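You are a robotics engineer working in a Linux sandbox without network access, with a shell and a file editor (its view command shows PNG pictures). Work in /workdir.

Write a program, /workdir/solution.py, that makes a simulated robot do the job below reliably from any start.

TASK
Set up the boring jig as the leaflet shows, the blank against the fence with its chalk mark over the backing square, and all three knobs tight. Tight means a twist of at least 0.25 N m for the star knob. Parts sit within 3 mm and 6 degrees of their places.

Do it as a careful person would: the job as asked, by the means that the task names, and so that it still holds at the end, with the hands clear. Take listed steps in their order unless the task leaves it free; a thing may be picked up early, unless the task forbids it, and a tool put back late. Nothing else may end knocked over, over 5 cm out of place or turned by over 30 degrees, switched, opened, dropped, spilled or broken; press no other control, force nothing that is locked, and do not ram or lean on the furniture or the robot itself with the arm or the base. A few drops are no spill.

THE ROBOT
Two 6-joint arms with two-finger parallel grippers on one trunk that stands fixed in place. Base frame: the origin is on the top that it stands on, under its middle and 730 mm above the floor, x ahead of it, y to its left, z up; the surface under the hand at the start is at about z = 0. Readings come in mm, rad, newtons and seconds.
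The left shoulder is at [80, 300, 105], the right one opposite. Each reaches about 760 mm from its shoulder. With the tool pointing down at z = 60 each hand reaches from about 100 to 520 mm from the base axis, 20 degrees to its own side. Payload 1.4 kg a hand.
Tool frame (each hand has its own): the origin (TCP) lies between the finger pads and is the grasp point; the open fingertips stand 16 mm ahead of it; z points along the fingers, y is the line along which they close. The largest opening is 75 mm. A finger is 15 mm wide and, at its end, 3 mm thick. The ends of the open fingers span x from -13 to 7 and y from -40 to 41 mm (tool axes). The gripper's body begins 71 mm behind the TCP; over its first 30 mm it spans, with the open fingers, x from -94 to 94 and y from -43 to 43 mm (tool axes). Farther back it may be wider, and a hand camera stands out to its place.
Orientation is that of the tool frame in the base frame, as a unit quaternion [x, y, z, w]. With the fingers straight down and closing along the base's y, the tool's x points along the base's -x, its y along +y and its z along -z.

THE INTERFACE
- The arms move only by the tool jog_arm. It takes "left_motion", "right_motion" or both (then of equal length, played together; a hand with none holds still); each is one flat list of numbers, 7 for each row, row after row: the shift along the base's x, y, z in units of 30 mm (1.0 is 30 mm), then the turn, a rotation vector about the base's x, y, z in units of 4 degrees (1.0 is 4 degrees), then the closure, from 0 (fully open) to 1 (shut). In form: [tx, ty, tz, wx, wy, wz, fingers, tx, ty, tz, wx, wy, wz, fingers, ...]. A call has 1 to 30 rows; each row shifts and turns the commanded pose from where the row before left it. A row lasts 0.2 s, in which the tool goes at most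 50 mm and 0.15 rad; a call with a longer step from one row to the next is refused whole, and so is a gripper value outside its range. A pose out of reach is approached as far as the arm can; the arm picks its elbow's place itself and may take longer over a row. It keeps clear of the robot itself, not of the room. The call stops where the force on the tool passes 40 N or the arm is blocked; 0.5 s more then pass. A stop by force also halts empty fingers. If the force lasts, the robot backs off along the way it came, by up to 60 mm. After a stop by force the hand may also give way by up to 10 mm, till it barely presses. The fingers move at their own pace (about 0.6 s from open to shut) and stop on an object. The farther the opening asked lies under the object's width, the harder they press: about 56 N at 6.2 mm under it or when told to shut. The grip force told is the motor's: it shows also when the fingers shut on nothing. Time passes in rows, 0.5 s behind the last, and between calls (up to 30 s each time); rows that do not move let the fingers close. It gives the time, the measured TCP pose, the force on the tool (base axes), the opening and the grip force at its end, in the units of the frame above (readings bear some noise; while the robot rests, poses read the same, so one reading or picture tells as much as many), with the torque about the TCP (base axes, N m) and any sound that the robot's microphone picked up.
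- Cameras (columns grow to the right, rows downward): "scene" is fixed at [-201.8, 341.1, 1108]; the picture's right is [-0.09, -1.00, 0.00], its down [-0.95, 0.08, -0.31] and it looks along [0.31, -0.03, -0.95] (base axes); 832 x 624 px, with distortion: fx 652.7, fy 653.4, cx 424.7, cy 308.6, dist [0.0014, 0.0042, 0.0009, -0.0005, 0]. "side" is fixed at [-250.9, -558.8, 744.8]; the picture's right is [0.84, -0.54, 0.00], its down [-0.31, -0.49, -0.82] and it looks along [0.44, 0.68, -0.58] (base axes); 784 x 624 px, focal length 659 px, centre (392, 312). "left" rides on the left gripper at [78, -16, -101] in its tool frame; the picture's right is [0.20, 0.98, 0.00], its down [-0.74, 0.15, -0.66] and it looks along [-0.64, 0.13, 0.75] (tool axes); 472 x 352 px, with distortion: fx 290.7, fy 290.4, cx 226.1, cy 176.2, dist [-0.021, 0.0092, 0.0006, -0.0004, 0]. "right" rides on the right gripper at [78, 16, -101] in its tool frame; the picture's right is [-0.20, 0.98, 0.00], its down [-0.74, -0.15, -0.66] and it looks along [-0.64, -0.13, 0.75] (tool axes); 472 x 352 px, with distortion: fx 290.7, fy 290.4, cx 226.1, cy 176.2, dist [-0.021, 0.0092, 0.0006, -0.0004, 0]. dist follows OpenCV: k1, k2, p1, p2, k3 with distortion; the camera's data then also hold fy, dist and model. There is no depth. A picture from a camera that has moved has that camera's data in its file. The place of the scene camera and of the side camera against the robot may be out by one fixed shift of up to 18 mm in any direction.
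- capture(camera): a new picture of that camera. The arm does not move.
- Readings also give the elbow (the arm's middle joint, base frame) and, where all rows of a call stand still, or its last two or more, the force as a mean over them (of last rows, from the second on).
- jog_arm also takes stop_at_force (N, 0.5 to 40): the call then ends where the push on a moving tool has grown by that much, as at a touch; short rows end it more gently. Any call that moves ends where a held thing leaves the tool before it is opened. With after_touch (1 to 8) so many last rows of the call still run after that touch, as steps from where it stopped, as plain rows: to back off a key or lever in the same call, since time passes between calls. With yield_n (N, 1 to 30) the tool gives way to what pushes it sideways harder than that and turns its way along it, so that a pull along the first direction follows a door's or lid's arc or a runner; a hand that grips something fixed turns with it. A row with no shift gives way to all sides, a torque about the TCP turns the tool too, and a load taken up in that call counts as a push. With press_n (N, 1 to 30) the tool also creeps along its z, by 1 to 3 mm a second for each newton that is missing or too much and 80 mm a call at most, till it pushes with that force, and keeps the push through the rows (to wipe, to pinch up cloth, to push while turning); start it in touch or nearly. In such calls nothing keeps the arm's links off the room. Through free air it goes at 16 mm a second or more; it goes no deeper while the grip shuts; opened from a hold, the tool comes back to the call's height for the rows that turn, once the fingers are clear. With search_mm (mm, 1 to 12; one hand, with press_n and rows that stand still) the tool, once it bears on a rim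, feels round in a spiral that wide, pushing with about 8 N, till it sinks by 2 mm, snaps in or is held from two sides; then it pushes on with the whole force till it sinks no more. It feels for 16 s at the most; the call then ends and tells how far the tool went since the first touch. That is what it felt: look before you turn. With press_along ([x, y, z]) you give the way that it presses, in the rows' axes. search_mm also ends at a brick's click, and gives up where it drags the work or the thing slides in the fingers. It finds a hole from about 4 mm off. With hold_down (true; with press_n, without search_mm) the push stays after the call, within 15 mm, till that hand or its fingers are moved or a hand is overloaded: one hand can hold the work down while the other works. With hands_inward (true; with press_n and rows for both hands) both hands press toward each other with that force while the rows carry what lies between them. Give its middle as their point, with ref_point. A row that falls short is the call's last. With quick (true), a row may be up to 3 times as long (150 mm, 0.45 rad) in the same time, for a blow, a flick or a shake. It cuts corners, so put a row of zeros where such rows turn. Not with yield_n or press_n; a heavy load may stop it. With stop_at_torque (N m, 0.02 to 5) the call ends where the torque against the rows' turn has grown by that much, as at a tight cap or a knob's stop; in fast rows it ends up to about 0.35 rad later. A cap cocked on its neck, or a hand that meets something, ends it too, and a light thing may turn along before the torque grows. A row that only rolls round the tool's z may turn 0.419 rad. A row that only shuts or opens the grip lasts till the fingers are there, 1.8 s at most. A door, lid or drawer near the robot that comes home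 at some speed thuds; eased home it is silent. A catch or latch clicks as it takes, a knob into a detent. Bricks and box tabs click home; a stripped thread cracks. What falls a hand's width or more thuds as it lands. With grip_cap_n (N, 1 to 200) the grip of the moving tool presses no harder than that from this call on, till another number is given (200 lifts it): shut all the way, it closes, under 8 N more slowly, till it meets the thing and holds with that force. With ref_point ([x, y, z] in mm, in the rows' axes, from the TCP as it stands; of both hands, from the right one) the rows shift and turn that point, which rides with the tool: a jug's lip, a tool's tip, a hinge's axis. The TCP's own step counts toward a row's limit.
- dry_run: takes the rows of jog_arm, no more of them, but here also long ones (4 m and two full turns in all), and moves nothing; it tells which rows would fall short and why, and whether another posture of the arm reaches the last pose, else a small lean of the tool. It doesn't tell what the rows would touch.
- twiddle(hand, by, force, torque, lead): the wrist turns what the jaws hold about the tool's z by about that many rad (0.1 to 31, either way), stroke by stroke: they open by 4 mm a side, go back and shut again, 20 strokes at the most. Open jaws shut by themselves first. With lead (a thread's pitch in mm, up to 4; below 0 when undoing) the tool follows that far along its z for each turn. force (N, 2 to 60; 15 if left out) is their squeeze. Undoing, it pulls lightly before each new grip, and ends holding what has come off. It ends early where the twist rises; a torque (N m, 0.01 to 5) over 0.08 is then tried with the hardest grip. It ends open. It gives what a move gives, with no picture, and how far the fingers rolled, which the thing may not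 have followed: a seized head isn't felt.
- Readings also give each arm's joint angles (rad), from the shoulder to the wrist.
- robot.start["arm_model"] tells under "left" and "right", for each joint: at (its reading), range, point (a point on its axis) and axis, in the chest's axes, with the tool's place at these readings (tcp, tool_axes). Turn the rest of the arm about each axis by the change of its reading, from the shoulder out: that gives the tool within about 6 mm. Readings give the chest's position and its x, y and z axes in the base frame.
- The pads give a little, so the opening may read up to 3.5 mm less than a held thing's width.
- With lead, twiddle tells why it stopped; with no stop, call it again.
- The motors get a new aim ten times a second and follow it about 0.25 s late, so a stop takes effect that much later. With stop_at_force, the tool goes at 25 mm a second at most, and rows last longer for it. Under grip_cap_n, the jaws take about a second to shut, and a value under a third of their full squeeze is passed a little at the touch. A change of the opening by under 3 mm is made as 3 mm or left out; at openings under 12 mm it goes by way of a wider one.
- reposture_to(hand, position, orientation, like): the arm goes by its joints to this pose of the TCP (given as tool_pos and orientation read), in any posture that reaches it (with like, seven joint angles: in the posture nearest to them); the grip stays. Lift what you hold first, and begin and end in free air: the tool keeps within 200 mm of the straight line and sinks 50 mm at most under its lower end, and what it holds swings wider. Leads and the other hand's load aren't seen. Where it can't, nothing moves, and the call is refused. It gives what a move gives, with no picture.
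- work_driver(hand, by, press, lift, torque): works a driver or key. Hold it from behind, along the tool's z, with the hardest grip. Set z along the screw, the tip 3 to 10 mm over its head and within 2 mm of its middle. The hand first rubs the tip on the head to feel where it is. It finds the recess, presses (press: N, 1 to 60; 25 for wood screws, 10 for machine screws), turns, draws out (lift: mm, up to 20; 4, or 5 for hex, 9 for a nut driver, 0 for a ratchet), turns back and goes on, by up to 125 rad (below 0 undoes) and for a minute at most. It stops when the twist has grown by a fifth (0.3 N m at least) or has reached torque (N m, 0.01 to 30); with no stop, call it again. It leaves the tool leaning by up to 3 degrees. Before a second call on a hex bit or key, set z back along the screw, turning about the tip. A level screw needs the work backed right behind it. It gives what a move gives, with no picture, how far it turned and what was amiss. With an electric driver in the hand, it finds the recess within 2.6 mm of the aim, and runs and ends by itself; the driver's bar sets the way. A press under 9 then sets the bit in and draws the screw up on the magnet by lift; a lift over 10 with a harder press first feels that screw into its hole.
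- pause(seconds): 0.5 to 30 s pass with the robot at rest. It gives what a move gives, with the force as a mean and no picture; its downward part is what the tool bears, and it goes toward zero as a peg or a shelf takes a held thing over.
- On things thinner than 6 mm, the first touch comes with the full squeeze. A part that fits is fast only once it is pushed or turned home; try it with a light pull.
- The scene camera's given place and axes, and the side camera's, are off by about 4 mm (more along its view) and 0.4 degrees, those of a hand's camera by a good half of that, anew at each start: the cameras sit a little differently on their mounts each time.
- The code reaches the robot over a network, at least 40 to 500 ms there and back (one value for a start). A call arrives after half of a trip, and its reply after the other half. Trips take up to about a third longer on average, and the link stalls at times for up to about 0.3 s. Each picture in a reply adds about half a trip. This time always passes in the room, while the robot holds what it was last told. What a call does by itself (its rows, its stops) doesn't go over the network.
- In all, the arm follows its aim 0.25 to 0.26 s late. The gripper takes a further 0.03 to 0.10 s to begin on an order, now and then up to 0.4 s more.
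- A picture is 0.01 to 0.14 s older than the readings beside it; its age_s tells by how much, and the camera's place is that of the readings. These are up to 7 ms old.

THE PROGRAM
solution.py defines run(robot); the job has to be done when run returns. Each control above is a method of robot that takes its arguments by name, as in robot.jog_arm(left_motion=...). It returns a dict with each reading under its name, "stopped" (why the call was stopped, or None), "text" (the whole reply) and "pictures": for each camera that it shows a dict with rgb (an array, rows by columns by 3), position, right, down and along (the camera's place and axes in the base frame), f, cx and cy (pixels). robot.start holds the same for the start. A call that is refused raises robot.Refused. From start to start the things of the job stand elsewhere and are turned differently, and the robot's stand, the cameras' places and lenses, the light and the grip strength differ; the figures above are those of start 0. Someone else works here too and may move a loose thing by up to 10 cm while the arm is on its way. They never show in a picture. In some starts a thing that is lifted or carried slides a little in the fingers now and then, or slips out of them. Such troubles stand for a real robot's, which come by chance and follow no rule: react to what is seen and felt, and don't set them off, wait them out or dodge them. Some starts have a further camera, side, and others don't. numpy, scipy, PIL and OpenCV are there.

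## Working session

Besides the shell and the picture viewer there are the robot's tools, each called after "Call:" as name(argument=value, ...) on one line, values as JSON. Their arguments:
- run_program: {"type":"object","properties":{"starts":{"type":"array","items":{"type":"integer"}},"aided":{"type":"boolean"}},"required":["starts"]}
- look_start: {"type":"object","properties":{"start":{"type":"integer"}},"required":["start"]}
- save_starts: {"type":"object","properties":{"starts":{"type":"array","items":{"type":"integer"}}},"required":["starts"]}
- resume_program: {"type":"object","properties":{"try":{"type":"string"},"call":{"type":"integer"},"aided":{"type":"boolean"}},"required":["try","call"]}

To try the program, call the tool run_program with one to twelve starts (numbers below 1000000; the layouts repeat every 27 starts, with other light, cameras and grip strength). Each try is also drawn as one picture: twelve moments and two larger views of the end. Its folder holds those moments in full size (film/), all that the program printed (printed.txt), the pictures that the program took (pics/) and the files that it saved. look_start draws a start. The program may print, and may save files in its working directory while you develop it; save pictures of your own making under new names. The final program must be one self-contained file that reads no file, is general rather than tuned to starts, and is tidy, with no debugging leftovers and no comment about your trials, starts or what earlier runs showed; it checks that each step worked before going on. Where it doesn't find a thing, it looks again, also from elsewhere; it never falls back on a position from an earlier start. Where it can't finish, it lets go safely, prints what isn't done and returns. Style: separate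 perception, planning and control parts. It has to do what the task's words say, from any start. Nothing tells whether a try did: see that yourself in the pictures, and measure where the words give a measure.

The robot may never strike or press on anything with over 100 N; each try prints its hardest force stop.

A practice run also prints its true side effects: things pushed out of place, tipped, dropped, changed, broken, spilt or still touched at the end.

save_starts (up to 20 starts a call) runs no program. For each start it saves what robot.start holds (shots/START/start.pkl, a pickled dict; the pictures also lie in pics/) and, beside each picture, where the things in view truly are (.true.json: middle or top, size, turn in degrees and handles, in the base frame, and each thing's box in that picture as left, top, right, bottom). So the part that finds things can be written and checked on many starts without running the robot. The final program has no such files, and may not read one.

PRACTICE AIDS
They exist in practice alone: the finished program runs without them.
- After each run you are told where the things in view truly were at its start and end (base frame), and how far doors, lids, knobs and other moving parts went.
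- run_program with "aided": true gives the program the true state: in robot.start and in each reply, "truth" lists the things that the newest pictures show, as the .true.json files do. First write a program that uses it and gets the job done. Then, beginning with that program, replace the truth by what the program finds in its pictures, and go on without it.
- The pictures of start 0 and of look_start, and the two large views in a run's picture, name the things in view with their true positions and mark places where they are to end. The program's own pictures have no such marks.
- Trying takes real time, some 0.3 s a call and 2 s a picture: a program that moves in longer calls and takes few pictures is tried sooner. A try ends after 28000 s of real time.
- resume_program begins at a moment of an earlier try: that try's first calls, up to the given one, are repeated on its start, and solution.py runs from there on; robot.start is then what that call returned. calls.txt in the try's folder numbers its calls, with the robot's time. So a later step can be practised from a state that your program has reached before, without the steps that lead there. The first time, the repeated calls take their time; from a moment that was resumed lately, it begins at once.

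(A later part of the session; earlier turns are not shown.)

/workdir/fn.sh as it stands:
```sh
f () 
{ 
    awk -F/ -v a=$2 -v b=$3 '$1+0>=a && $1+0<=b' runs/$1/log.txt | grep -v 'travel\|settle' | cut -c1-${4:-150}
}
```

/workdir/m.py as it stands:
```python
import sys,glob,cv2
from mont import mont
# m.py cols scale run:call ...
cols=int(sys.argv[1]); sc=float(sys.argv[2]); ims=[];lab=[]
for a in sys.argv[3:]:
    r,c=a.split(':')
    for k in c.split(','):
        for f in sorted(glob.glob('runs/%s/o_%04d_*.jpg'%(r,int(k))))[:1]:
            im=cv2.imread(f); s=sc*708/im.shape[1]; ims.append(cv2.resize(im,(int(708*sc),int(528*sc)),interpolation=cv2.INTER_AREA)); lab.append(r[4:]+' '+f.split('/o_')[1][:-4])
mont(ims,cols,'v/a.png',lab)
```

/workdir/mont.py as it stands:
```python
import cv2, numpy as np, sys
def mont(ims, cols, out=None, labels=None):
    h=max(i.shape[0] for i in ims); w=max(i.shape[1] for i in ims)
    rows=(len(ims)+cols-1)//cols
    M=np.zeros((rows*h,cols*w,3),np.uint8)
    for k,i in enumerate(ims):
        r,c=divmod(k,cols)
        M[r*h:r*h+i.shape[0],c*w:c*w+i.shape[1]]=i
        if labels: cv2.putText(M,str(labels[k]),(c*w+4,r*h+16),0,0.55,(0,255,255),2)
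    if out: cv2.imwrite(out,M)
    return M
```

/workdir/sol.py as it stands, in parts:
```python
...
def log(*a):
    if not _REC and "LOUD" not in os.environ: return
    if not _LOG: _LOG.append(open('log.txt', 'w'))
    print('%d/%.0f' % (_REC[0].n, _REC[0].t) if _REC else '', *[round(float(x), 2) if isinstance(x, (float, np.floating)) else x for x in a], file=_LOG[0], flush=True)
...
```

Call:
run_program(starts=[135,136,137,139,142,145,146,148,149,153,155,158])

```text
start 135: the program ran to its end; ended at 1834 s after 719 calls; force stops 0; side effects: none; picture: runs/024_start135/film.png
truly, at the start (base frame, mm): backing square middle [171.0, 40.0, 6.0], turned -85.0 degrees; beech fence middle [369.0, 344.0, 15.0], turned -85.0 degrees; washer middle [267.0, 607.0, 25.0], turned -86.0 degrees; stop pin middle [104.0, 613.0, 18.0], turned -111.0 degrees; washer middle [217.0, 604.0, 25.0], turned -86.0 degrees; stop pin middle [75.0, 560.0, 10.0], turned 146.0 degrees; opener blank middle [295.0, 62.0, 11.0], turned -11.0 degrees; heel block middle [187.0, -104.0, 13.0], turned 69.0 degrees; clamp bar middle [356.0, -50.0, 7.0], turned 27.0 degrees; star knob middle [413.0, 613.0, 12.0], turned -4.0 degrees; star knob middle [425.0, 546.0, 12.0], turned -1.0 degrees; star knob middle [304.0, 550.0, 27.0], turned 74.0 degrees; cross screw middle [413.0, -348.0, 24.0], turned -90.0 degrees; screw block middle [413.0, -370.0, 11.0], turned -90.0 degrees; cross screw middle [413.0, -392.0, 24.0], turned -90.0 degrees; jig leaflet middle [536.0, 248.0, 133.0], turned -87.0 degrees
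truly, at the end (base frame, mm): backing square middle [238.0, 330.0, 32.0], turned 0.0 degrees; beech fence middle [281.0, 301.0, 53.0], turned -90.0 degrees; washer middle [281.0, 415.0, 69.0], turned -115.0 degrees; stop pin middle [238.0, 371.0, 40.0], turned -149.0 degrees; washer middle [281.0, 186.0, 69.0], turned -176.0 degrees; stop pin middle [238.0, 219.0, 40.0], turned 95.0 degrees; opener blank middle [236.0, 295.0, 49.0], turned -90.0 degrees; heel block middle [159.0, 266.0, 47.0], turned 90.0 degrees; clamp bar middle [192.0, 265.0, 67.0], turned 90.0 degrees; star knob middle [281.0, 185.0, 83.0], turned 104.0 degrees; star knob middle [282.0, 415.0, 83.0], turned 166.0 degrees; star knob middle [193.0, 265.0, 86.0], turned -155.0 degrees; oak backboard middle [268.0, -500.0, 41.0], turned -90.0 degrees; knob board middle [277.0, 576.0, 14.0], turned -86.0 degrees; jig base middle [228.0, 300.0, 41.0], turned -90.0 degrees; stop holder middle [26.0, 490.0, 10.0], turned -126.0 degrees
Trying again: the stop pin does not go into its place.
The jig is set up.

start 136: the program ran to its end; ended at 1835 s after 845 calls; force stops 0; side effects: none; picture: runs/024_start136/film.png
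truly, at the start (base frame, mm): backing square middle [277.0, -305.0, 6.0], turned -44.0 degrees; beech fence middle [431.0, -70.0, 15.0], turned -94.0 degrees; washer middle [343.0, 238.0, 25.0], turned -99.0 degrees; stop pin middle [18.0, 91.0, 18.0], turned 26.0 degrees; washer middle [293.0, 246.0, 25.0], turned -99.0 degrees; stop pin middle [119.0, 66.0, 18.0], turned -4.0 degrees; opener blank middle [280.0, -423.0, 11.0], turned 127.0 degrees; heel block middle [14.0, -101.0, 13.0], turned 135.0 degrees; clamp bar middle [403.0, -302.0, 7.0], turned 81.0 degrees; star knob middle [485.0, 201.0, 12.0], turned 155.0 degrees; star knob middle [405.0, 144.0, 27.0], turned 163.0 degrees; star knob middle [328.0, 161.0, 27.0], turned 35.0 degrees; knob board middle [345.0, 205.0, 14.0], turned -99.0 degrees; stop holder middle [208.0, 185.0, 10.0], turned -90.0 degrees; cross screwdriver middle [338.0, -525.0, 15.0], turned 0.0 degrees; jig leaflet middle [612.0, -109.0, 133.0], turned -93.0 degrees
truly, at the end (base frame, mm): backing square middle [290.0, -20.0, 32.0], turned 0.0 degrees; beech fence middle [333.0, -50.0, 53.0], turned -90.0 degrees; washer middle [334.0, 65.0, 69.0], turned -129.0 degrees; stop pin middle [289.0, -130.0, 40.0], turned 56.0 degrees; washer middle [332.0, -165.0, 69.0], turned -158.0 degrees; stop pin middle [289.0, 21.0, 40.0], turned -162.0 degrees; opener blank middle [289.0, -55.0, 49.0], turned -90.0 degrees; heel block middle [210.0, -84.0, 47.0], turned -90.0 degrees; clamp bar middle [244.0, -85.0, 67.0], turned 90.0 degrees; star knob middle [333.0, 65.0, 83.0], turned -8.0 degrees; star knob middle [332.0, -165.0, 83.0], turned -75.0 degrees; star knob middle [244.0, -84.0, 86.0], turned -158.0 degrees; cross screwdriver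 middle [338.0, -525.0, 15.0], turned 0.0 degrees; knob board middle [345.0, 205.0, 14.0], turned -99.0 degrees; cast opener middle [258.0, -615.0, 17.0], turned 0.0 degrees; stop holder middle [208.0, 185.0, 10.0], turned -90.0 degrees
Trying again: the fence does not go into its place.
Trying again: the fingers met something on their way down.
Trying again: the clamp bar has slipped.
Trying again: a pose is out of reach.
The jig is set up.

start 137: the program ran to its end; ended at 1328 s after 552 calls; force stops 0; side effects: none; picture: runs/024_start137/film.png
truly, at the start (base frame, mm): backing square middle [101.0, 163.0, 6.0], turned -95.0 degrees; beech fence middle [441.0, 340.0, 15.0], turned -90.0 degrees; washer middle [372.0, 624.0, 25.0], turned -79.0 degrees; stop pin middle [195.0, 752.0, 18.0], turned 61.0 degrees; washer middle [323.0, 615.0, 25.0], turned -79.0 degrees; stop pin middle [175.0, 682.0, 18.0], turned 148.0 degrees; opener blank middle [159.0, -35.0, 11.0], turned -122.0 degrees; heel block middle [266.0, 137.0, 13.0], turned -104.0 degrees; clamp bar middle [356.0, 128.0, 7.0], turned 158.0 degrees; star knob middle [472.0, 642.0, 14.0], turned -102.0 degrees; star knob middle [443.0, 572.0, 27.0], turned -79.0 degrees; star knob middle [384.0, 561.0, 27.0], turned -79.0 degrees; stop holder middle [208.0, 585.0, 10.0], turned -90.0 degrees; cross screw middle [463.0, -298.0, 24.0], turned -90.0 degrees; cross screw middle [463.0, -342.0, 24.0], turned -90.0 degrees; screw block middle [463.0, -320.0, 11.0], turned -90.0 degrees
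truly, at the end (base frame, mm): backing square middle [288.0, 380.0, 32.0], turned 0.0 degrees; beech fence middle [331.0, 349.0, 53.0], turned -90.0 degrees; washer middle [331.0, 466.0, 69.0], turned -94.0 degrees; stop pin middle [288.0, 421.0, 40.0], turned 22.0 degrees; washer middle [331.0, 235.0, 69.0], turned -140.0 degrees; stop pin middle [288.0, 269.0, 40.0], turned 74.0 degrees; opener blank middle [288.0, 345.0, 49.0], turned -90.0 degrees; heel block middle [209.0, 315.0, 47.0], turned -90.0 degrees; clamp bar middle [242.0, 315.0, 67.0], turned -90.0 degrees; star knob middle [332.0, 235.0, 83.0], turned 45.0 degrees; star knob middle [243.0, 315.0, 86.0], turned 33.0 degrees; star knob middle [331.0, 465.0, 83.0], turned 106.0 degrees; cross screw middle [463.0, -298.0, 24.0], turned -90.0 degrees; cross screw middle [463.0, -342.0, 24.0], turned -90.0 degrees; screw block middle [463.0, -320.0, 11.0], turned -90.0 degrees; thumb nut middle [463.0, -453.0, 23.0], turned -90.0 degrees
The jig is set up.

start 139: the program ran to its end; ended at 768 s after 266 calls; force stops 0; side effects: none; picture: runs/024_start139/film.png
truly, at the start (base frame, mm): backing square middle [145.0, -103.0, 6.0], turned -134.0 degrees; beech fence middle [408.0, 181.0, 15.0], turned -90.0 degrees; washer middle [333.0, 441.0, 25.0], turned -85.0 degrees; stop pin middle [104.0, 117.0, 18.0], turned 71.0 degrees; washer middle [284.0, 436.0, 25.0], turned -85.0 degrees; stop pin middle [129.0, 461.0, 18.0], turned 135.0 degrees; opener blank middle [274.0, -133.0, 11.0], turned -33.0 degrees; heel block middle [352.0, -225.0, 13.0], turned -9.0 degrees; clamp bar middle [415.0, -38.0, 7.0], turned 7.0 degrees; star knob middle [470.0, 449.0,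 12.0], turned 177.0 degrees; star knob middle [391.0, 421.0, 27.0], turned 52.0 degrees; star knob middle [305.0, 353.0, 27.0], turned -73.0 degrees; cross screwdriver middle [338.0, -325.0, 15.0], turned 0.0 degrees; knob board middle [344.0, 410.0, 14.0], turned -85.0 degrees; jig base middle [278.0, 150.0, 41.0], turned -90.0 degrees; cast opener middle [258.0, -415.0, 17.0], turned 0.0 degrees
truly, at the end (base frame, mm): backing square middle [289.0, 180.0, 32.0], turned -90.0 degrees; beech fence middle [332.0, 150.0, 53.0], turned -90.0 degrees; washer middle [331.0, 35.0, 70.0], turned -156.0 degrees; stop pin middle [104.0, 117.0, 18.0], turned 71.0 degrees; stop pin middle [129.0, 461.0, 18.0], turned 135.0 degrees; opener blank middle [274.0, -133.0, 11.0], turned -33.0 degrees; heel block middle [352.0, -225.0, 13.0], turned -9.0 degrees; clamp bar middle [415.0, -38.0, 7.0], turned 7.0 degrees; star knob middle [332.0, 265.0, 83.0], turned -17.0 degrees; star knob middle [391.0, 421.0, 27.0], turned 52.0 degrees; star knob middle [305.0, 353.0, 27.0], turned -73.0 degrees; stop holder middle [208.0, 385.0, 10.0], turned -90.0 degrees; cast opener middle [258.0, -415.0, 17.0], turned 0.0 degrees; knob board middle [344.0, 409.0, 14.0], turned -85.0 degrees; cross screwdriver middle [338.0, -325.0, 15.0], turned 0.0 degrees; oak backboard middle [318.0, -650.0, 41.0], turned -90.0 degrees
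Trying again: the star knob is not under the hand.
Trying again: the star knob is not under the hand.
Trying again: the star knob is not under the hand.
Trying again: the star knob is not where it was.
Trying again: the star knob is not where it was.
Trying again: the star knob is not under the hand.
Stopped: the star knob is not where it was. Not done: right star knob, left stop pin, right stop pin, heel block, blank, clamp bar, clamp star knob.

start 142: the program ran to its end; ended at 1559 s after 667 calls; force stops 0; side effects: none; picture: runs/024_start142/film.png
truly, at the start (base frame, mm): backing square middle [148.0, 233.0, 6.0], turned -102.0 degrees; beech fence middle [442.0, 435.0, 15.0], turned -76.0 degrees; washer middle [335.0, 727.0, 25.0], turned -90.0 degrees; stop pin middle [22.0, 676.0, 18.0], turned 173.0 degrees; washer middle [285.0, 727.0, 25.0], turned -90.0 degrees; stop pin middle [329.0, 794.0, 18.0], turned -178.0 degrees; opener blank middle [378.0, 76.0, 11.0], turned 38.0 degrees; heel block middle [94.0, 443.0, 13.0], turned 176.0 degrees; clamp bar middle [435.0, 183.0, 7.0], turned -91.0 degrees; star knob middle [413.0, 798.0, 12.0], turned 157.0 degrees; star knob middle [474.0, 671.0, 12.0], turned -2.0 degrees; star knob middle [389.0, 643.0, 27.0], turned 169.0 degrees; cross screw middle [463.0, -242.0, 24.0], turned -90.0 degrees; thumb nut middle [463.0, -353.0, 23.0], turned -90.0 degrees; oak backboard middle [318.0, -350.0, 41.0], turned -90.0 degrees; screw block middle [463.0, -220.0, 11.0], turned -90.0 degrees
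truly, at the end (base frame, mm): backing square middle [288.0, 479.0, 32.0], turned 180.0 degrees; beech fence middle [331.0, 448.0, 53.0], turned -90.0 degrees; washer middle [332.0, 334.0, 69.0], turned 135.0 degrees; stop pin middle [288.0, 520.0, 40.0], turned 128.0 degrees; washer middle [331.0, 564.0, 69.0], turned -120.0 degrees; stop pin middle [288.0, 368.0, 40.0], turned 137.0 degrees; opener blank middle [288.0, 444.0, 49.0], turned -90.0 degrees; heel block middle [208.0, 414.0, 47.0], turned 90.0 degrees; clamp bar middle [242.0, 414.0, 67.0], turned -90.0 degrees; star knob middle [331.0, 334.0, 83.0], turned -75.0 degrees; star knob middle [243.0, 414.0, 86.0], turned 155.0 degrees; star knob middle [331.0, 564.0, 83.0], turned -13.0 degrees; cross screw middle [463.0, -242.0, 24.0], turned -90.0 degrees; thumb nut middle [463.0, -353.0, 23.0], turned -90.0 degrees; oak backboard middle [318.0, -350.0, 41.0], turned -90.0 degrees; screw block middle [463.0, -220.0, 11.0], turned -90.0 degrees
Trying again: the fence has moved.
Trying again: the washer has slipped.
Trying again: the fingers met something on their way down.
The jig is set up.

start 145: the program ran to its end; ended at 1821 s after 735 calls; force stops 0; side effects: none; picture: runs/024_start145/film.png
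truly, at the start (base frame, mm): backing square middle [281.0, -305.0, 6.0], turned 151.0 degrees; beech fence middle [411.0, -98.0, 15.0], turned -89.0 degrees; washer middle [325.0, 224.0, 25.0], turned -86.0 degrees; stop pin middle [136.0, 5.0, 18.0], turned -166.0 degrees; washer middle [275.0, 220.0, 25.0], turned -86.0 degrees; stop pin middle [343.0, 308.0, 18.0], turned 44.0 degrees; opener blank middle [205.0, -428.0, 11.0], turned -37.0 degrees; heel block middle [181.0, -328.0, 13.0], turned 175.0 degrees; clamp bar middle [497.0, -269.0, 7.0], turned -2.0 degrees; star knob middle [361.0, 276.0, 19.0], turned 10.0 degrees; star knob middle [439.0, 173.0, 12.0], turned 92.0 degrees; star knob middle [268.0, 149.0, 27.0], turned -72.0 degrees; knob board middle [335.0, 192.0, 14.0], turned -86.0 degrees; stop holder middle [208.0, 185.0, 10.0], turned -90.0 degrees; cross screwdriver middle [338.0, -525.0, 15.0], turned 0.0 degrees; jig base middle [278.0, -50.0, 41.0], turned -90.0 degrees
truly, at the end (base frame, mm): backing square middle [290.0, -20.0, 32.0], turned -180.0 degrees; beech fence middle [332.0, -50.0, 53.0], turned -90.0 degrees; washer middle [332.0, -164.0, 69.0], turned -132.0 degrees; stop pin middle [289.0, -131.0, 40.0], turned -124.0 degrees; washer middle [333.0, 65.0, 69.0], turned -102.0 degrees; stop pin middle [289.0, 21.0, 40.0], turned -47.0 degrees; opener blank middle [289.0, -56.0, 49.0], turned -90.0 degrees; heel block middle [210.0, -84.0, 47.0], turned -90.0 degrees; clamp bar middle [243.0, -85.0, 67.0], turned -90.0 degrees; star knob middle [244.0, -84.0, 86.0], turned 154.0 degrees; star knob middle [333.0, 65.0, 83.0], turned -129.0 degrees; star knob middle [332.0, -165.0, 83.0], turned 166.0 degrees; cross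 screwdriver middle [338.0, -525.0, 15.0], turned 0.0 degrees; cast opener middle [258.0, -615.0, 17.0], turned 0.0 degrees; knob board middle [335.0, 192.0, 14.0], turned -86.0 degrees; stop holder middle [208.0, 185.0, 10.0], turned -90.0 degrees
Trying again: the clamp bar has moved.
The jig is set up.

start 146: the program ran to its end; ended at 2064 s after 942 calls; force stops 0; side effects: none; picture: runs/024_start146/film.png
truly, at the start (base frame, mm): backing square middle [-4.0, 179.0, 6.0], turned -77.0 degrees; beech fence middle [373.0, 218.0, 15.0], turned -94.0 degrees; washer middle [268.0, 605.0, 25.0], turned -89.0 degrees; stop pin middle [131.0, 633.0, 18.0], turned 12.0 degrees; washer middle [218.0, 604.0, 25.0], turned -89.0 degrees; stop pin middle [314.0, 692.0, 18.0], turned -42.0 degrees; opener blank middle [201.0, 49.0, 11.0], turned -80.0 degrees; heel block middle [145.0, -98.0, 13.0], turned 156.0 degrees; clamp bar middle [109.0, 10.0, 7.0], turned 158.0 degrees; star knob middle [429.0, 588.0, 12.0], turned 89.0 degrees; star knob middle [419.0, 504.0, 12.0], turned -180.0 degrees; star knob middle [269.0, 541.0, 27.0], turned -89.0 degrees; cross screw middle [413.0, -348.0, 24.0], turned -90.0 degrees; screw block middle [413.0, -370.0, 11.0], turned -90.0 degrees; cross screw middle [413.0, -392.0, 24.0], turned -90.0 degrees; jig leaflet middle [571.0, 290.0, 133.0], turned -94.0 degrees
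truly, at the end (base frame, mm): backing square middle [239.0, 331.0, 32.0], turned 1.0 degrees; beech fence middle [283.0, 301.0, 53.0], turned -90.0 degrees; washer middle [282.0, 416.0, 69.0], turned -117.0 degrees; stop pin middle [239.0, 371.0, 40.0], turned -9.0 degrees; washer middle [284.0, 186.0, 69.0], turned -178.0 degrees; stop pin middle [240.0, 219.0, 40.0], turned -131.0 degrees; opener blank middle [236.0, 295.0, 49.0], turned -89.0 degrees; heel block middle [160.0, 265.0, 47.0], turned 90.0 degrees; clamp bar middle [194.0, 264.0, 67.0], turned -90.0 degrees; star knob middle [195.0, 265.0, 86.0], turned 160.0 degrees; star knob middle [282.0, 415.0, 83.0], turned 45.0 degrees; star knob middle [284.0, 185.0, 83.0], turned 45.0 degrees; stop holder middle [158.0, 535.0, 10.0], turned -90.0 degrees; oak backboard middle [268.0, -500.0, 41.0], turned -90.0 degrees; knob board middle [276.0, 573.0, 14.0], turned -89.0 degrees; jig base middle [229.0, 300.0, 41.0], turned -90.0 degrees
Trying again: the clamp bar does not go into its place.
Trying again: the clamp bar does not go into its place.
The jig is set up.

start 148: the program ran to its end; ended at 1574 s after 671 calls; force stops 0; side effects: none; picture: runs/024_start148/film.png
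truly, at the start (base frame, mm): backing square middle [83.0, -157.0, 6.0], turned -179.0 degrees; beech fence middle [441.0, -63.0, 15.0], turned -77.0 degrees; washer middle [329.0, 234.0, 25.0], turned -95.0 degrees; stop pin middle [320.0, 302.0, 18.0], turned 125.0 degrees; washer middle [279.0, 238.0, 25.0], turned -95.0 degrees; stop pin middle [66.0, -67.0, 18.0], turned 108.0 degrees; opener blank middle [270.0, -332.0, 11.0], turned 9.0 degrees; heel block middle [387.0, -271.0, 13.0], turned 21.0 degrees; clamp bar middle [457.0, -314.0, 7.0], turned -3.0 degrees; star knob middle [471.0, 224.0, 12.0], turned -76.0 degrees; star knob middle [468.0, 127.0, 12.0], turned 177.0 degrees; star knob middle [373.0, 190.0, 27.0], turned 86.0 degrees; knob board middle [334.0, 201.0, 14.0], turned -95.0 degrees; stop holder middle [208.0, 185.0, 10.0], turned -90.0 degrees; cross screwdriver middle [338.0, -525.0, 15.0], turned 0.0 degrees; jig base middle [278.0, -50.0, 41.0], turned -90.0 degrees
truly, at the end (base frame, mm): backing square middle [290.0, -19.0, 32.0], turned -90.0 degrees; beech fence middle [333.0, -49.0, 53.0], turned -90.0 degrees; washer middle [334.0, 66.0, 69.0], turned -126.0 degrees; stop pin middle [291.0, 22.0, 40.0], turned 80.0 degrees; washer middle [333.0, -164.0, 69.0], turned -143.0 degrees; stop pin middle [290.0, -130.0, 40.0], turned -118.0 degrees; opener blank middle [290.0, -55.0, 49.0], turned -90.0 degrees; heel block middle [210.0, -83.0, 47.0], turned 90.0 degrees; clamp bar middle [244.0, -84.0, 67.0], turned 90.0 degrees; star knob middle [333.0, -164.0, 83.0], turned 43.0 degrees; star knob middle [334.0, 66.0, 83.0], turned -16.0 degrees; star knob middle [245.0, -84.0, 86.0], turned -160.0 degrees; cross screwdriver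 middle [338.0, -525.0, 15.0], turned 0.0 degrees; knob board middle [334.0, 201.0, 14.0], turned -95.0 degrees; cast opener middle [258.0, -615.0, 17.0], turned 0.0 degrees; stop holder middle [208.0, 185.0, 10.0], turned -90.0 degrees
Trying again: the backing square has moved.
Trying again: the backing square has moved.
Trying again: the backing square has moved.
Trying again: the backing square is not under the hand.
Trying again: a pose is out of reach.
The jig is set up.

start 149: the program ran to its end; ended at 1520 s after 639 calls; force stops 0; side effects: none; picture: runs/024_start149/film.png
truly, at the start (base frame, mm): backing square middle [28.0, -135.0, 6.0], turned 160.0 degrees; beech fence middle [362.0, 2.0, 15.0], turned -91.0 degrees; washer middle [280.0, 278.0, 25.0], turned -84.0 degrees; stop pin middle [30.0, 128.0, 18.0], turned -93.0 degrees; washer middle [231.0, 273.0, 25.0], turned -84.0 degrees; stop pin middle [48.0, -65.0, 18.0], turned 76.0 degrees; opener blank middle [279.0, -271.0, 11.0], turned -4.0 degrees; heel block middle [416.0, -70.0, 13.0], turned -85.0 degrees; clamp bar middle [440.0, -310.0, 7.0], turned 40.0 degrees; star knob middle [351.0, 362.0, 12.0], turned 112.0 degrees; star knob middle [394.0, 215.0, 13.0], turned -8.0 degrees; star knob middle [249.0, 201.0, 27.0], turned 99.0 degrees; knob board middle [292.0, 247.0, 14.0], turned -84.0 degrees; cross screwdriver middle [288.0, -475.0, 15.0], turned 0.0 degrees; stop holder middle [158.0, 235.0, 10.0], turned -90.0 degrees; jig leaflet middle [569.0, 3.0, 133.0], turned -91.0 degrees
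truly, at the end (base frame, mm): backing square middle [240.0, 30.0, 32.0], turned -90.0 degrees; beech fence middle [283.0, -1.0, 53.0], turned -90.0 degrees; washer middle [283.0, 114.0, 69.0], turned -115.0 degrees; stop pin middle [240.0, 71.0, 40.0], turned 149.0 degrees; washer middle [282.0, -115.0, 69.0], turned -130.0 degrees; stop pin middle [239.0, -81.0, 40.0], turned -15.0 degrees; opener blank middle [240.0, -5.0, 49.0], turned -90.0 degrees; heel block middle [160.0, -35.0, 47.0], turned -91.0 degrees; clamp bar middle [193.0, -35.0, 67.0], turned 90.0 degrees; star knob middle [194.0, -35.0, 86.0], turned -157.0 degrees; star knob middle [283.0, 115.0, 83.0], turned 170.0 degrees; star knob middle [282.0, -115.0, 83.0], turned -132.0 degrees; cross screwdriver middle [288.0, -475.0, 15.0], turned 0.0 degrees; cast opener middle [208.0, -565.0, 17.0], turned 0.0 degrees; knob board middle [292.0, 247.0, 14.0], turned -84.0 degrees; stop holder middle [158.0, 235.0, 10.0], turned -90.0 degrees
Trying again: the blank has slipped.
The jig is set up.

start 153: the program ran to its end; ended at 2136 s after 735 calls; force stops 0; side effects: none; picture: runs/024_start153/film.png
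truly, at the start (base frame, mm): backing square middle [93.0, -97.0, 6.0], turned -108.0 degrees; beech fence middle [420.0, 153.0, 15.0], turned -94.0 degrees; washer middle [321.0, 430.0, 25.0], turned -89.0 degrees; stop pin middle [465.0, 393.0, 18.0], turned -23.0 degrees; washer middle [271.0, 429.0, 25.0], turned -89.0 degrees; stop pin middle [113.0, 178.0, 18.0], turned -17.0 degrees; opener blank middle [303.0, -202.0, 11.0], turned 55.0 degrees; heel block middle [286.0, -73.0, 13.0], turned 17.0 degrees; clamp bar middle [374.0, -81.0, 7.0], turned 93.0 degrees; star knob middle [372.0, 496.0, 15.0], turned 113.0 degrees; star knob middle [460.0, 338.0, 12.0], turned 172.0 degrees; star knob middle [288.0, 371.0, 27.0], turned 169.0 degrees; cross screwdriver middle [338.0, -325.0, 15.0], turned 0.0 degrees; stop holder middle [208.0, 385.0, 10.0], turned -90.0 degrees; cast opener middle [258.0, -415.0, 17.0], turned 0.0 degrees; knob board middle [330.0, 398.0, 14.0], turned -89.0 degrees
truly, at the end (base frame, mm): backing square middle [289.0, 180.0, 32.0], turned -180.0 degrees; beech fence middle [332.0, 150.0, 53.0], turned -90.0 degrees; washer middle [332.0, 264.0, 69.0], turned -118.0 degrees; stop pin middle [289.0, 69.0, 40.0], turned -83.0 degrees; washer middle [333.0, 35.0, 69.0], turned -163.0 degrees; stop pin middle [289.0, 221.0, 40.0], turned -100.0 degrees; opener blank middle [288.0, 145.0, 49.0], turned -89.0 degrees; heel block middle [209.0, 115.0, 47.0], turned 90.0 degrees; clamp bar middle [243.0, 114.0, 67.0], turned 91.0 degrees; star knob middle [244.0, 115.0, 86.0], turned -155.0 degrees; star knob middle [332.0, 265.0, 83.0], turned -18.0 degrees; star knob middle [332.0, 35.0, 83.0], turned -10.0 degrees; stop holder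 middle [208.0, 385.0, 10.0], turned -90.0 degrees; cast opener middle [258.0, -415.0, 17.0], turned 0.0 degrees; knob board middle [330.0, 398.0, 14.0], turned -89.0 degrees; cross screwdriver middle [338.0, -325.0, 15.0], turned 0.0 degrees
Trying again: the fingers met something on their way down.
Trying again: no star knob is to be seen.
The jig is set up.

start 155: the program ran to its end; ended at 1389 s after 580 calls; force stops 0; side effects: none; picture: runs/024_start155/film.png
truly, at the start (base frame, mm): backing square middle [228.0, -156.0, 6.0], turned 45.0 degrees; beech fence middle [400.0, 76.0, 15.0], turned -82.0 degrees; washer middle [285.0, 327.0, 25.0], turned -90.0 degrees; stop pin middle [166.0, 406.0, 18.0], turned -34.0 degrees; washer middle [235.0, 327.0, 25.0], turned -90.0 degrees; stop pin middle [29.0, 135.0, 18.0], turned -71.0 degrees; opener blank middle [189.0, -244.0, 11.0], turned 12.0 degrees; heel block middle [90.0, -87.0, 13.0], turned 59.0 degrees; clamp bar middle [348.0, -213.0, 7.0], turned -33.0 degrees; star knob middle [403.0, 380.0, 12.0], turned -128.0 degrees; star knob middle [416.0, 306.0, 12.0], turned -164.0 degrees; star knob middle [345.0, 291.0, 27.0], turned 4.0 degrees; knob board middle [293.0, 295.0, 14.0], turned -90.0 degrees; cross screwdriver middle [288.0, -425.0, 15.0], turned 0.0 degrees; jig leaflet middle [569.0, 159.0, 133.0], turned -93.0 degrees; stop holder middle [158.0, 285.0, 10.0], turned -90.0 degrees
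truly, at the end (base frame, mm): backing square middle [239.0, 81.0, 32.0], turned 90.0 degrees; beech fence middle [282.0, 51.0, 53.0], turned -91.0 degrees; washer middle [283.0, 166.0, 69.0], turned -136.0 degrees; stop pin middle [240.0, 122.0, 40.0], turned -124.0 degrees; washer middle [282.0, -64.0, 69.0], turned -151.0 degrees; stop pin middle [238.0, -30.0, 40.0], turned -179.0 degrees; opener blank middle [239.0, 45.0, 49.0], turned -91.0 degrees; heel block middle [160.0, 17.0, 47.0], turned 89.0 degrees; clamp bar middle [194.0, 16.0, 67.0], turned -91.0 degrees; star knob middle [281.0, -65.0, 83.0], turned -15.0 degrees; star knob middle [283.0, 165.0, 83.0], turned 51.0 degrees; star knob middle [193.0, 16.0, 86.0], turned 148.0 degrees; cast opener middle [208.0, -515.0, 17.0], turned 0.0 degrees; cross screwdriver middle [288.0, -425.0, 15.0], turned 0.0 degrees; knob board middle [293.0, 295.0, 14.0], turned -90.0 degrees; stop holder middle [158.0, 285.0, 10.0], turned -90.0 degrees
Trying again: a pose is out of reach.
The jig is set up.

start 158: the program ran to its end; ended at 1334 s after 593 calls; force stops 0; side effects: none; picture: runs/024_start158/film.png
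truly, at the start (base frame, mm): backing square middle [293.0, -1.0, 6.0], turned -108.0 degrees; beech fence middle [449.0, 220.0, 15.0], turned -89.0 degrees; washer middle [351.0, 549.0, 25.0], turned -57.0 degrees; stop pin middle [101.0, 512.0, 18.0], turned 86.0 degrees; washer middle [309.0, 521.0, 25.0], turned -57.0 degrees; stop pin middle [148.0, 509.0, 18.0], turned 132.0 degrees; opener blank middle [142.0, -140.0, 11.0], turned -25.0 degrees; heel block middle [465.0, 0.0, 13.0], turned 150.0 degrees; clamp bar middle [44.0, 113.0, 7.0], turned -167.0 degrees; star knob middle [420.0, 595.0, 27.0], turned 128.0 degrees; star knob middle [473.0, 489.0, 19.0], turned -154.0 degrees; star knob middle [340.0, 454.0, 27.0], turned -130.0 degrees; cross screwdriver middle [338.0, -225.0, 15.0], turned 0.0 degrees; stop holder middle [208.0, 485.0, 10.0], turned -90.0 degrees; cast opener middle [258.0, -315.0, 17.0], turned 0.0 degrees; screw block middle [463.0, -420.0, 11.0], turned -90.0 degrees
truly, at the end (base frame, mm): backing square middle [289.0, 280.0, 32.0], turned -90.0 degrees; beech fence middle [332.0, 251.0, 53.0], turned -90.0 degrees; washer middle [331.0, 135.0, 69.0], turned -139.0 degrees; stop pin middle [289.0, 321.0, 40.0], turned 16.0 degrees; washer middle [332.0, 364.0, 69.0], turned -88.0 degrees; stop pin middle [288.0, 169.0, 40.0], turned 28.0 degrees; opener blank middle [288.0, 245.0, 49.0], turned -90.0 degrees; heel block middle [210.0, 216.0, 47.0], turned 90.0 degrees; clamp bar middle [243.0, 215.0, 67.0], turned -90.0 degrees; star knob middle [332.0, 365.0, 83.0], turned -134.0 degrees; star knob middle [244.0, 215.0, 86.0], turned -29.0 degrees; star knob middle [332.0, 135.0, 83.0], turned -17.0 degrees; stop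 holder middle [208.0, 485.0, 10.0], turned -90.0 degrees; oak backboard middle [318.0, -550.0, 41.0], turned -90.0 degrees; cast opener middle [258.0, -315.0, 17.0], turned 0.0 degrees; knob board middle [379.0, 530.0, 14.0], turned -58.0 degrees
Trying again: the backing square has moved.
The jig is set up.
```

```bash
cd /workdir
cat > s.sh <<'E'
for r in "$@"; do echo -n "== $r"; awk '/STEP/{printf "\n%s %s %s:", $1,$3,$4} /gauge/{gsub(/[\[\]]/," "); printf " g%.1f",$5} /peck/{printf " p"} /TROUBLE/{printf " T"} / plan /{printf " <%s>", substr($3,1,1)}' runs/$r/log.txt | sed 's/ p p p p p/ P5/g' | tr '\n' '|' | sed 's/backing square/sq/; s/left /l/g; s/right /r/g; s/clamp /c/g; s/heel block/heel/; s/\/[0-9]* / /g'; echo; done
E
bash s.sh $(cd runs; ls -d 024_*)
```

```text
== 024_start135|21 sq: <l> g-2.0 p|47 fence : <l> p|72 lwasher: <l> g0.5 p|99 rwasher: <l> g-0.1 p|124 lstar: <l> g-1.7 p|206 rstar: <l> g-2.3 p|289 lstop: <l> g-4.5 g-4.6 p|318 rstop: <l> <l> g-1.2 p p p p g-1.3 P5 p p g-0.8 P5 g-1.3 P5 p p T <l> g-4.0 g-4.2 p|515 heel: <l> <l> g-1.8 p|563 blank : <l> p|602 cbar: <l> g-0.7 p|631 cstar: <l> g-2.2 p
== 024_start136|23 sq: <r> g-1.2 p p p p g-1.1 p p|91 fence : <r> P5 P5 P5 P5 p p p T <l> T <r> p|282 lwasher: <l> g-0.6 p|308 rwasher: <l> g-2.3 p|331 lstar: <l> g-1.7 p|413 rstar: <l> <r> g-1.9 p|514 lstop: <l> <l> g-0.3 p|566 rstop: <r> g-1.5 p|596 heel: <r> g-1.5 p p p p g-1.2 P5 p p|673 blank : <r> p|714 cbar: <r> T <r> g-0.0 p|753 cstar: <l> g-1.2 p T
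== 024_start137|22 sq: <l> <l> g-1.1 p|71 fence : <l> p|96 lwasher: <l> g-1.2 p|122 rwasher: <l> g-0.5 p|147 lstar: <l> g-2.2 p|227 rstar: <l> <l> g-1.1 p|325 lstop: <l> g-2.6 p|352 rstop: <l> g-1.3 p|378 heel: <l> g-1.5 p|402 blank : <l> p|441 cbar: <l> g-0.7 p|466 cstar: <l> g-1.8 p
== 024_start139|23 sq: <l> g-1.2 p p p p g-0.8 p|71 fence : <l> p|94 lwasher: <l> g-0.5 p|118 rwasher: <l> g-0.0 p|143 lstar: <l> g-1.9 p|232 rstar: <l> T <l> T <l> T T T <l> T T
== 024_start142|29 sq: <l> <l> g-1.9 p|88 fence : <l> T <l> p p p|126 lwasher: <l> g0.1 p|154 rwasher: <l> T <l> g-3.8 g-4.2 p|199 lstar: <l> g-1.3 p|280 rstar: <l> <l> g-1.4 p|386 lstop: <l> g-3.8 g-4.1 p|416 rstop: <l> g-1.8 p|445 heel: <l> g-1.3 p|471 blank : <l> p|510 cbar: <l> g-1.0 p g-0.7 p|544 cstar: <l> T <l> <l> g-2.0 p
== 024_start145|26 sq: <r> g-3.5 g-3.7 p p p p g-3.6 g-3.8 P5 p p g-3.2 g-3.4 p|128 fence : <r> p|158 lwasher: <l> g-1.6 p|183 rwasher: <l> g0.6 p|208 lstar: <l> g-2.6 p|291 rstar: <r> g-2.6 p|374 lstop: <l> g-3.5 g-3.7 p p p|411 rstop: <r> g-2.3 p|439 heel: <r> g0.3 p p p p g0.4 P5 p p g-0.3 p p p p|528 blank : <r> <l> p|589 cbar: <r> T <r> g-0.4 p|620 cstar: <l> <r> g-1.2 p
== 024_start146|23 sq: <l> g-1.3 p p|55 fence : <l> p p|84 lwasher: <l> g-0.2 p|112 rwasher: <l> g-0.6 p|137 lstar: <l> g-0.8 p|225 rstar: <l> g-1.6 p|309 lstop: <l> g-2.0 p|337 rstop: <l> g-2.0 p|368 heel: <l> g-1.8 p p|396 blank : <l> p|442 cbar: <l> <l> g-0.2 p p p p g-0.2 P5 p p g-0.6 P5 g-0.3 P5 p p T <l> g-0.4 p p p p g-0.3 P5 p p g-0.4 P5 g-0.3 P5 p p T <l> g-0.1 p p p p g-0.3 P5|836 cstar: <l> g-1.7 p
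== 024_start148|23 sq: <r> <r> T <r> T <r> T <r> T <r> g-1.0 p p p p g-0.5 p|130 fence : <r> p|154 lwasher: <l> g-0.6 p|177 rwasher: <l> g-1.2 p|202 lstar: <l> g-1.8 p|283 rstar: <l> <r> g-2.4 p|389 lstop: <l> g-3.3 g-3.4 p|417 rstop: <r> g-1.1 p p|452 heel: <r> g-0.5 p p p p|487 blank : <r> <l> p|547 cbar: <r> g-0.1 p|576 cstar: <l> g-1.8 p T
== 024_start149|24 sq: <l> g-2.5 p|53 fence : <l> p|81 lwasher: <l> g0.2 p|105 rwasher: <l> g-0.1 p|132 lstar: <l> g-2.6 p|214 rstar: <l> <r> <r> g-2.0 p|345 lstop: <l> g-3.8 g-4.1 p|384 rstop: <r> g-1.8 p|423 heel: <r> g-1.7 p p|454 blank : <r> <l> T <l> p|525 cbar: <r> g-0.5 p|552 cstar: <l> g-2.4 p
== 024_start153|69 sq: <r> g-1.5 p p p p g-0.2 P5 p p g-0.8 p|158 fence : <l> p|185 lwasher: <l> g0.3 p|210 rwasher: <l> g0.5 p|235 lstar: <l> g-2.3 p|324 rstar: <l> g-1.8 p|404 lstop: <l> g-1.4 p|437 rstop: <l> g-3.2 g-3.7 p|466 heel: <l> g1.4 p|492 blank : <l> T <r> <l> p|565 cbar: <l> g-0.9 p|592 cstar: T <l> <l> g-2.5 p
== 024_start155|23 sq: <l> g-0.7 p|51 fence : <l> p|77 lwasher: <l> g0.0 p|100 rwasher: <l> g0.4 p|125 lstar: <l> g-2.8 p|207 rstar: <l> g-1.9 p|289 lstop: <l> g-1.8 p p|321 rstop: <l> g-3.6 g-3.7 p|355 heel: <l> g-2.0 p p|385 blank : <r> T <l> p|460 cbar: <r> g-0.6 p|488 cstar: <l> g-1.7 p
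== 024_start158|24 sq: <l> T <l> g-1.8 p p p p g-1.1 p p p|84 fence : <l> p|110 lwasher: <l> g0.1 p|135 rwasher: <l> g-0.3 p|159 lstar: <l> g-2.0 p|239 rstar: <l> g-1.4 p|320 lstop: <l> g-1.8 p|347 rstop: <l> g-1.9 p|374 heel: <l> g-0.5 p p|403 blank : <l> p|441 cbar: <l> g0.0 p|467 cstar: <l> <l> <l> g-1.7 p
```

```bash
cd /workdir && . fn.sh; f 024_start139 232 266 150 | head -50; ls runs/024_start139/o_02[3-6]* | tr '\n' ' '
```

```text
232/544 STEP right star knob
234/549   examine star knob [0.25 0.54 0.18 0.25 0.54 0.18] [ 1.87  1.27 -2.05  1.52 -1.16  0.98]
234/549   examine star knob [0.49 0.51 0.37 0.28 0.3  0.35] [89.51 70.52 -3.42 -0.22 -0.4   5.65]
234/549   examine knob board [0.87 0.61 0.55 0.39 0.28 0.54] [ 1.91 -0.48 -0.77 -0.02  0.07  0.12]
234/549   examine star knob [0.49 0.51 0.37 0.49 0.51 0.37] [ 3.06  1.76 -3.41 -0.19 -0.4  -0.91]
234/549  plan left 0 0.43 57 True 1.6 [115.   53.4  50.4]
236/570   examine star knob [0.21 0.61 0.13 0.21 0.61 0.13] [-1.57  0.58  0.64  1.06 -0.96 -0.29]
236/570   examine star knob [0.21 0.61 0.13 0.21 0.61 0.13] [-1.58  0.58  0.67  1.08 -0.96 -0.27]
236/570 TROUBLE the star knob is not under the hand
238/579   examine star knob [0.21 0.53 0.15 0.21 0.53 0.15] [ 0.99  1.38 -2.18  0.42 -1.02 -1.31]
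238/579   examine star knob [0.21 0.53 0.15 0.21 0.53 0.15] [ 0.99  1.38 -2.18  0.42 -1.02 -1.31]
240/591   examine star knob [0.48 0.51 0.37 0.48 0.5  0.37] [ 0.57  0.39 -1.42  1.9  -0.64 -0.68]
240/591   examine knob board [0.68 0.57 0.46 0.64 0.52 0.48] [-0.35 -1.12 -0.38  0.03  0.04  0.  ]
240/591   examine star knob [0.48 0.5  0.37 0.46 0.48 0.37] [-2.51 -1.37  2.02  2.13 -0.21  0.29]
240/591  plan left 0 0.69 57 True 1.6 [115.   53.4  50.4]
242/602   examine star knob [0.35 0.58 0.23 0.34 0.58 0.23] [-0.54  2.07 -0.84 -0.99  0.38 -0.75]
242/602   examine star knob [0.35 0.58 0.23 0.34 0.58 0.23] [-0.54  2.07 -0.84 -0.99  0.38 -0.75]
242/602 TROUBLE the star knob is not under the hand
242/602  plan left 0 0.91 53 True 1.6 [115.   53.4  50.4]
244/614   examine star knob [0.23 0.61 0.15 0.23 0.61 0.14] [-1.97  0.22  1.13  0.87 -0.78 -0.91]
244/614   examine star knob [0.23 0.61 0.15 0.23 0.61 0.14] [-1.97  0.22  1.13  0.87 -0.78 -0.91]
244/614 TROUBLE the star knob is not under the hand
246/625   examine star knob [0.18 0.56 0.12 0.17 0.56 0.12] [ 0.64  1.04 -0.96 -0.46 -0.23 -0.19]
246/625   examine star knob [0.18 0.56 0.12 0.18 0.56 0.12] [ 0.64  1.04 -0.96 -0.46 -0.23 -0.19]
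248/636   examine star knob [0.32 0.54 0.23 0.32 0.54 0.23] [-0.58  1.92 -0.56 -0.78  0.39 -0.78]
248/636   examine star knob [0.32 0.54 0.23 0.32 0.54 0.23] [-0.42  1.64 -0.01 -1.01 -0.08 -0.92]
248/636 TROUBLE the star knob is not where it was
250/649   examine star knob [0.16 0.56 0.11 0.16 0.56 0.11] [-1.83 -0.41  1.02  0.95 -0.79 -0.33]
250/649   examine star knob [0.16 0.56 0.11 0.16 0.56 0.11] [-1.83 -0.41  1.02  0.95 -0.79 -0.33]
252/661   examine star knob [0.34 0.56 0.23 0.33 0.55 0.23] [-2.88  0.32  1.75  0.6  -0.81 -0.76]
252/661   examine star knob [0.34 0.56 0.23 0.33 0.55 0.23] [-2.88  0.32  1.75  0.6  -0.81 -0.76]
252/661 TROUBLE the star knob is not where it was
254/673   search ['star knob']
255/673   search []
257/700   examine star knob [0.35 0.55 0.25 0.35 0.55 0.25] [ 1.32  0.49 -1.79  1.5  -0.54  0.25]
257/700   examine star knob [0.39 0.49 0.31 0.35 0.55 0.25] [88.54 69.94 -2.45  3.6   0.97  6.84]
259/717   examine star knob [0.23 0.52 0.17 0.23 0.51 0.17] [ 2.07  1.44 -1.96  0.53 -1.94 -0.75]
259/717   examine star knob [0.45 0.49 0.35 0.45 0.49 0.35] [88.99 70.31 -2.18 -0.48 -0.67  5.03]
259/717   examine knob board [0.68 0.48 0.55 0.34 0.25 0.53] [ 0.53  1.31  0.63 -0.03 -0.05 -0.14]
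259/717   examine star knob [0.45 0.49 0.35 0.45 0.49 0.35] [ 2.9   1.82 -2.35 -0.44 -0.79 -0.76]
259/717  plan left 0 1.12 53 True 1.6 [115.   53.4  50.4]
261/737   examine star knob [0.35 0.55 0.24 0.35 0.54 0.25] [-0.97 -0.38 -0.93  1.41 -0.56  0.02]
261/737   examine star knob [0.35 0.55 0.24 0.35 0.54 0.25] [-0.97 -0.38 -0.93  1.41 -0.56  0.02]
261/737 TROUBLE the star knob is not under the hand
263/746   examine star knob [0.28 0.5  0.22 0.28 0.5  0.22] [ 0.46  1.52 -1.05  1.81 -0.12 -0.05]
263/746   examine star knob [0.28 0.5  0.22 0.28 0.5  0.22] [ 0.46  1.52 -1.05  1.81 -0.12 -0.05]
265/757   examine star knob [0.25 0.51 0.19 0.25 0.51 0.19] [ 0.84  1.75 -2.42  1.11 -1.13 -1.39]
265/757   examine star knob [0.25 0.51 0.19 0.25 0.51 0.19] [ 0.84  1.75 -2.42  1.11 -1.13 -1.39]
265/757 TROUBLE the star knob is not where it was
runs/024_start139/o_0234_study.jpg runs/024_start139/o_0236_study.jpg runs/024_start139/o_0238_study.jpg runs/024_start139/o_0240_study.jpg runs/024_start139/o_0242_study.jpg runs/024_start139/o_0244_study.jpg runs/024_start139/o_0246_study.jpg runs/024_start139/o_0248_study.jpg runs/024_start139/o_0250_study.jpg runs/024_start139/o_0252_study.jpg runs/024_start139/o_0254_search.jpg runs/024_start139/o_0255_search.jpg runs/024_start139/o_0257_study.jpg runs/024_start139/o_0259_study.jpg runs/024_start139/o_0261_study.jpg runs/024_start139/o_0263_study.jpg runs/024_start139/o_0265_study.jpg 
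```

```bash
cd /workdir && python3 m.py 2 0.8 024_start139:234,236,242,257
```

```text
(no output)
```

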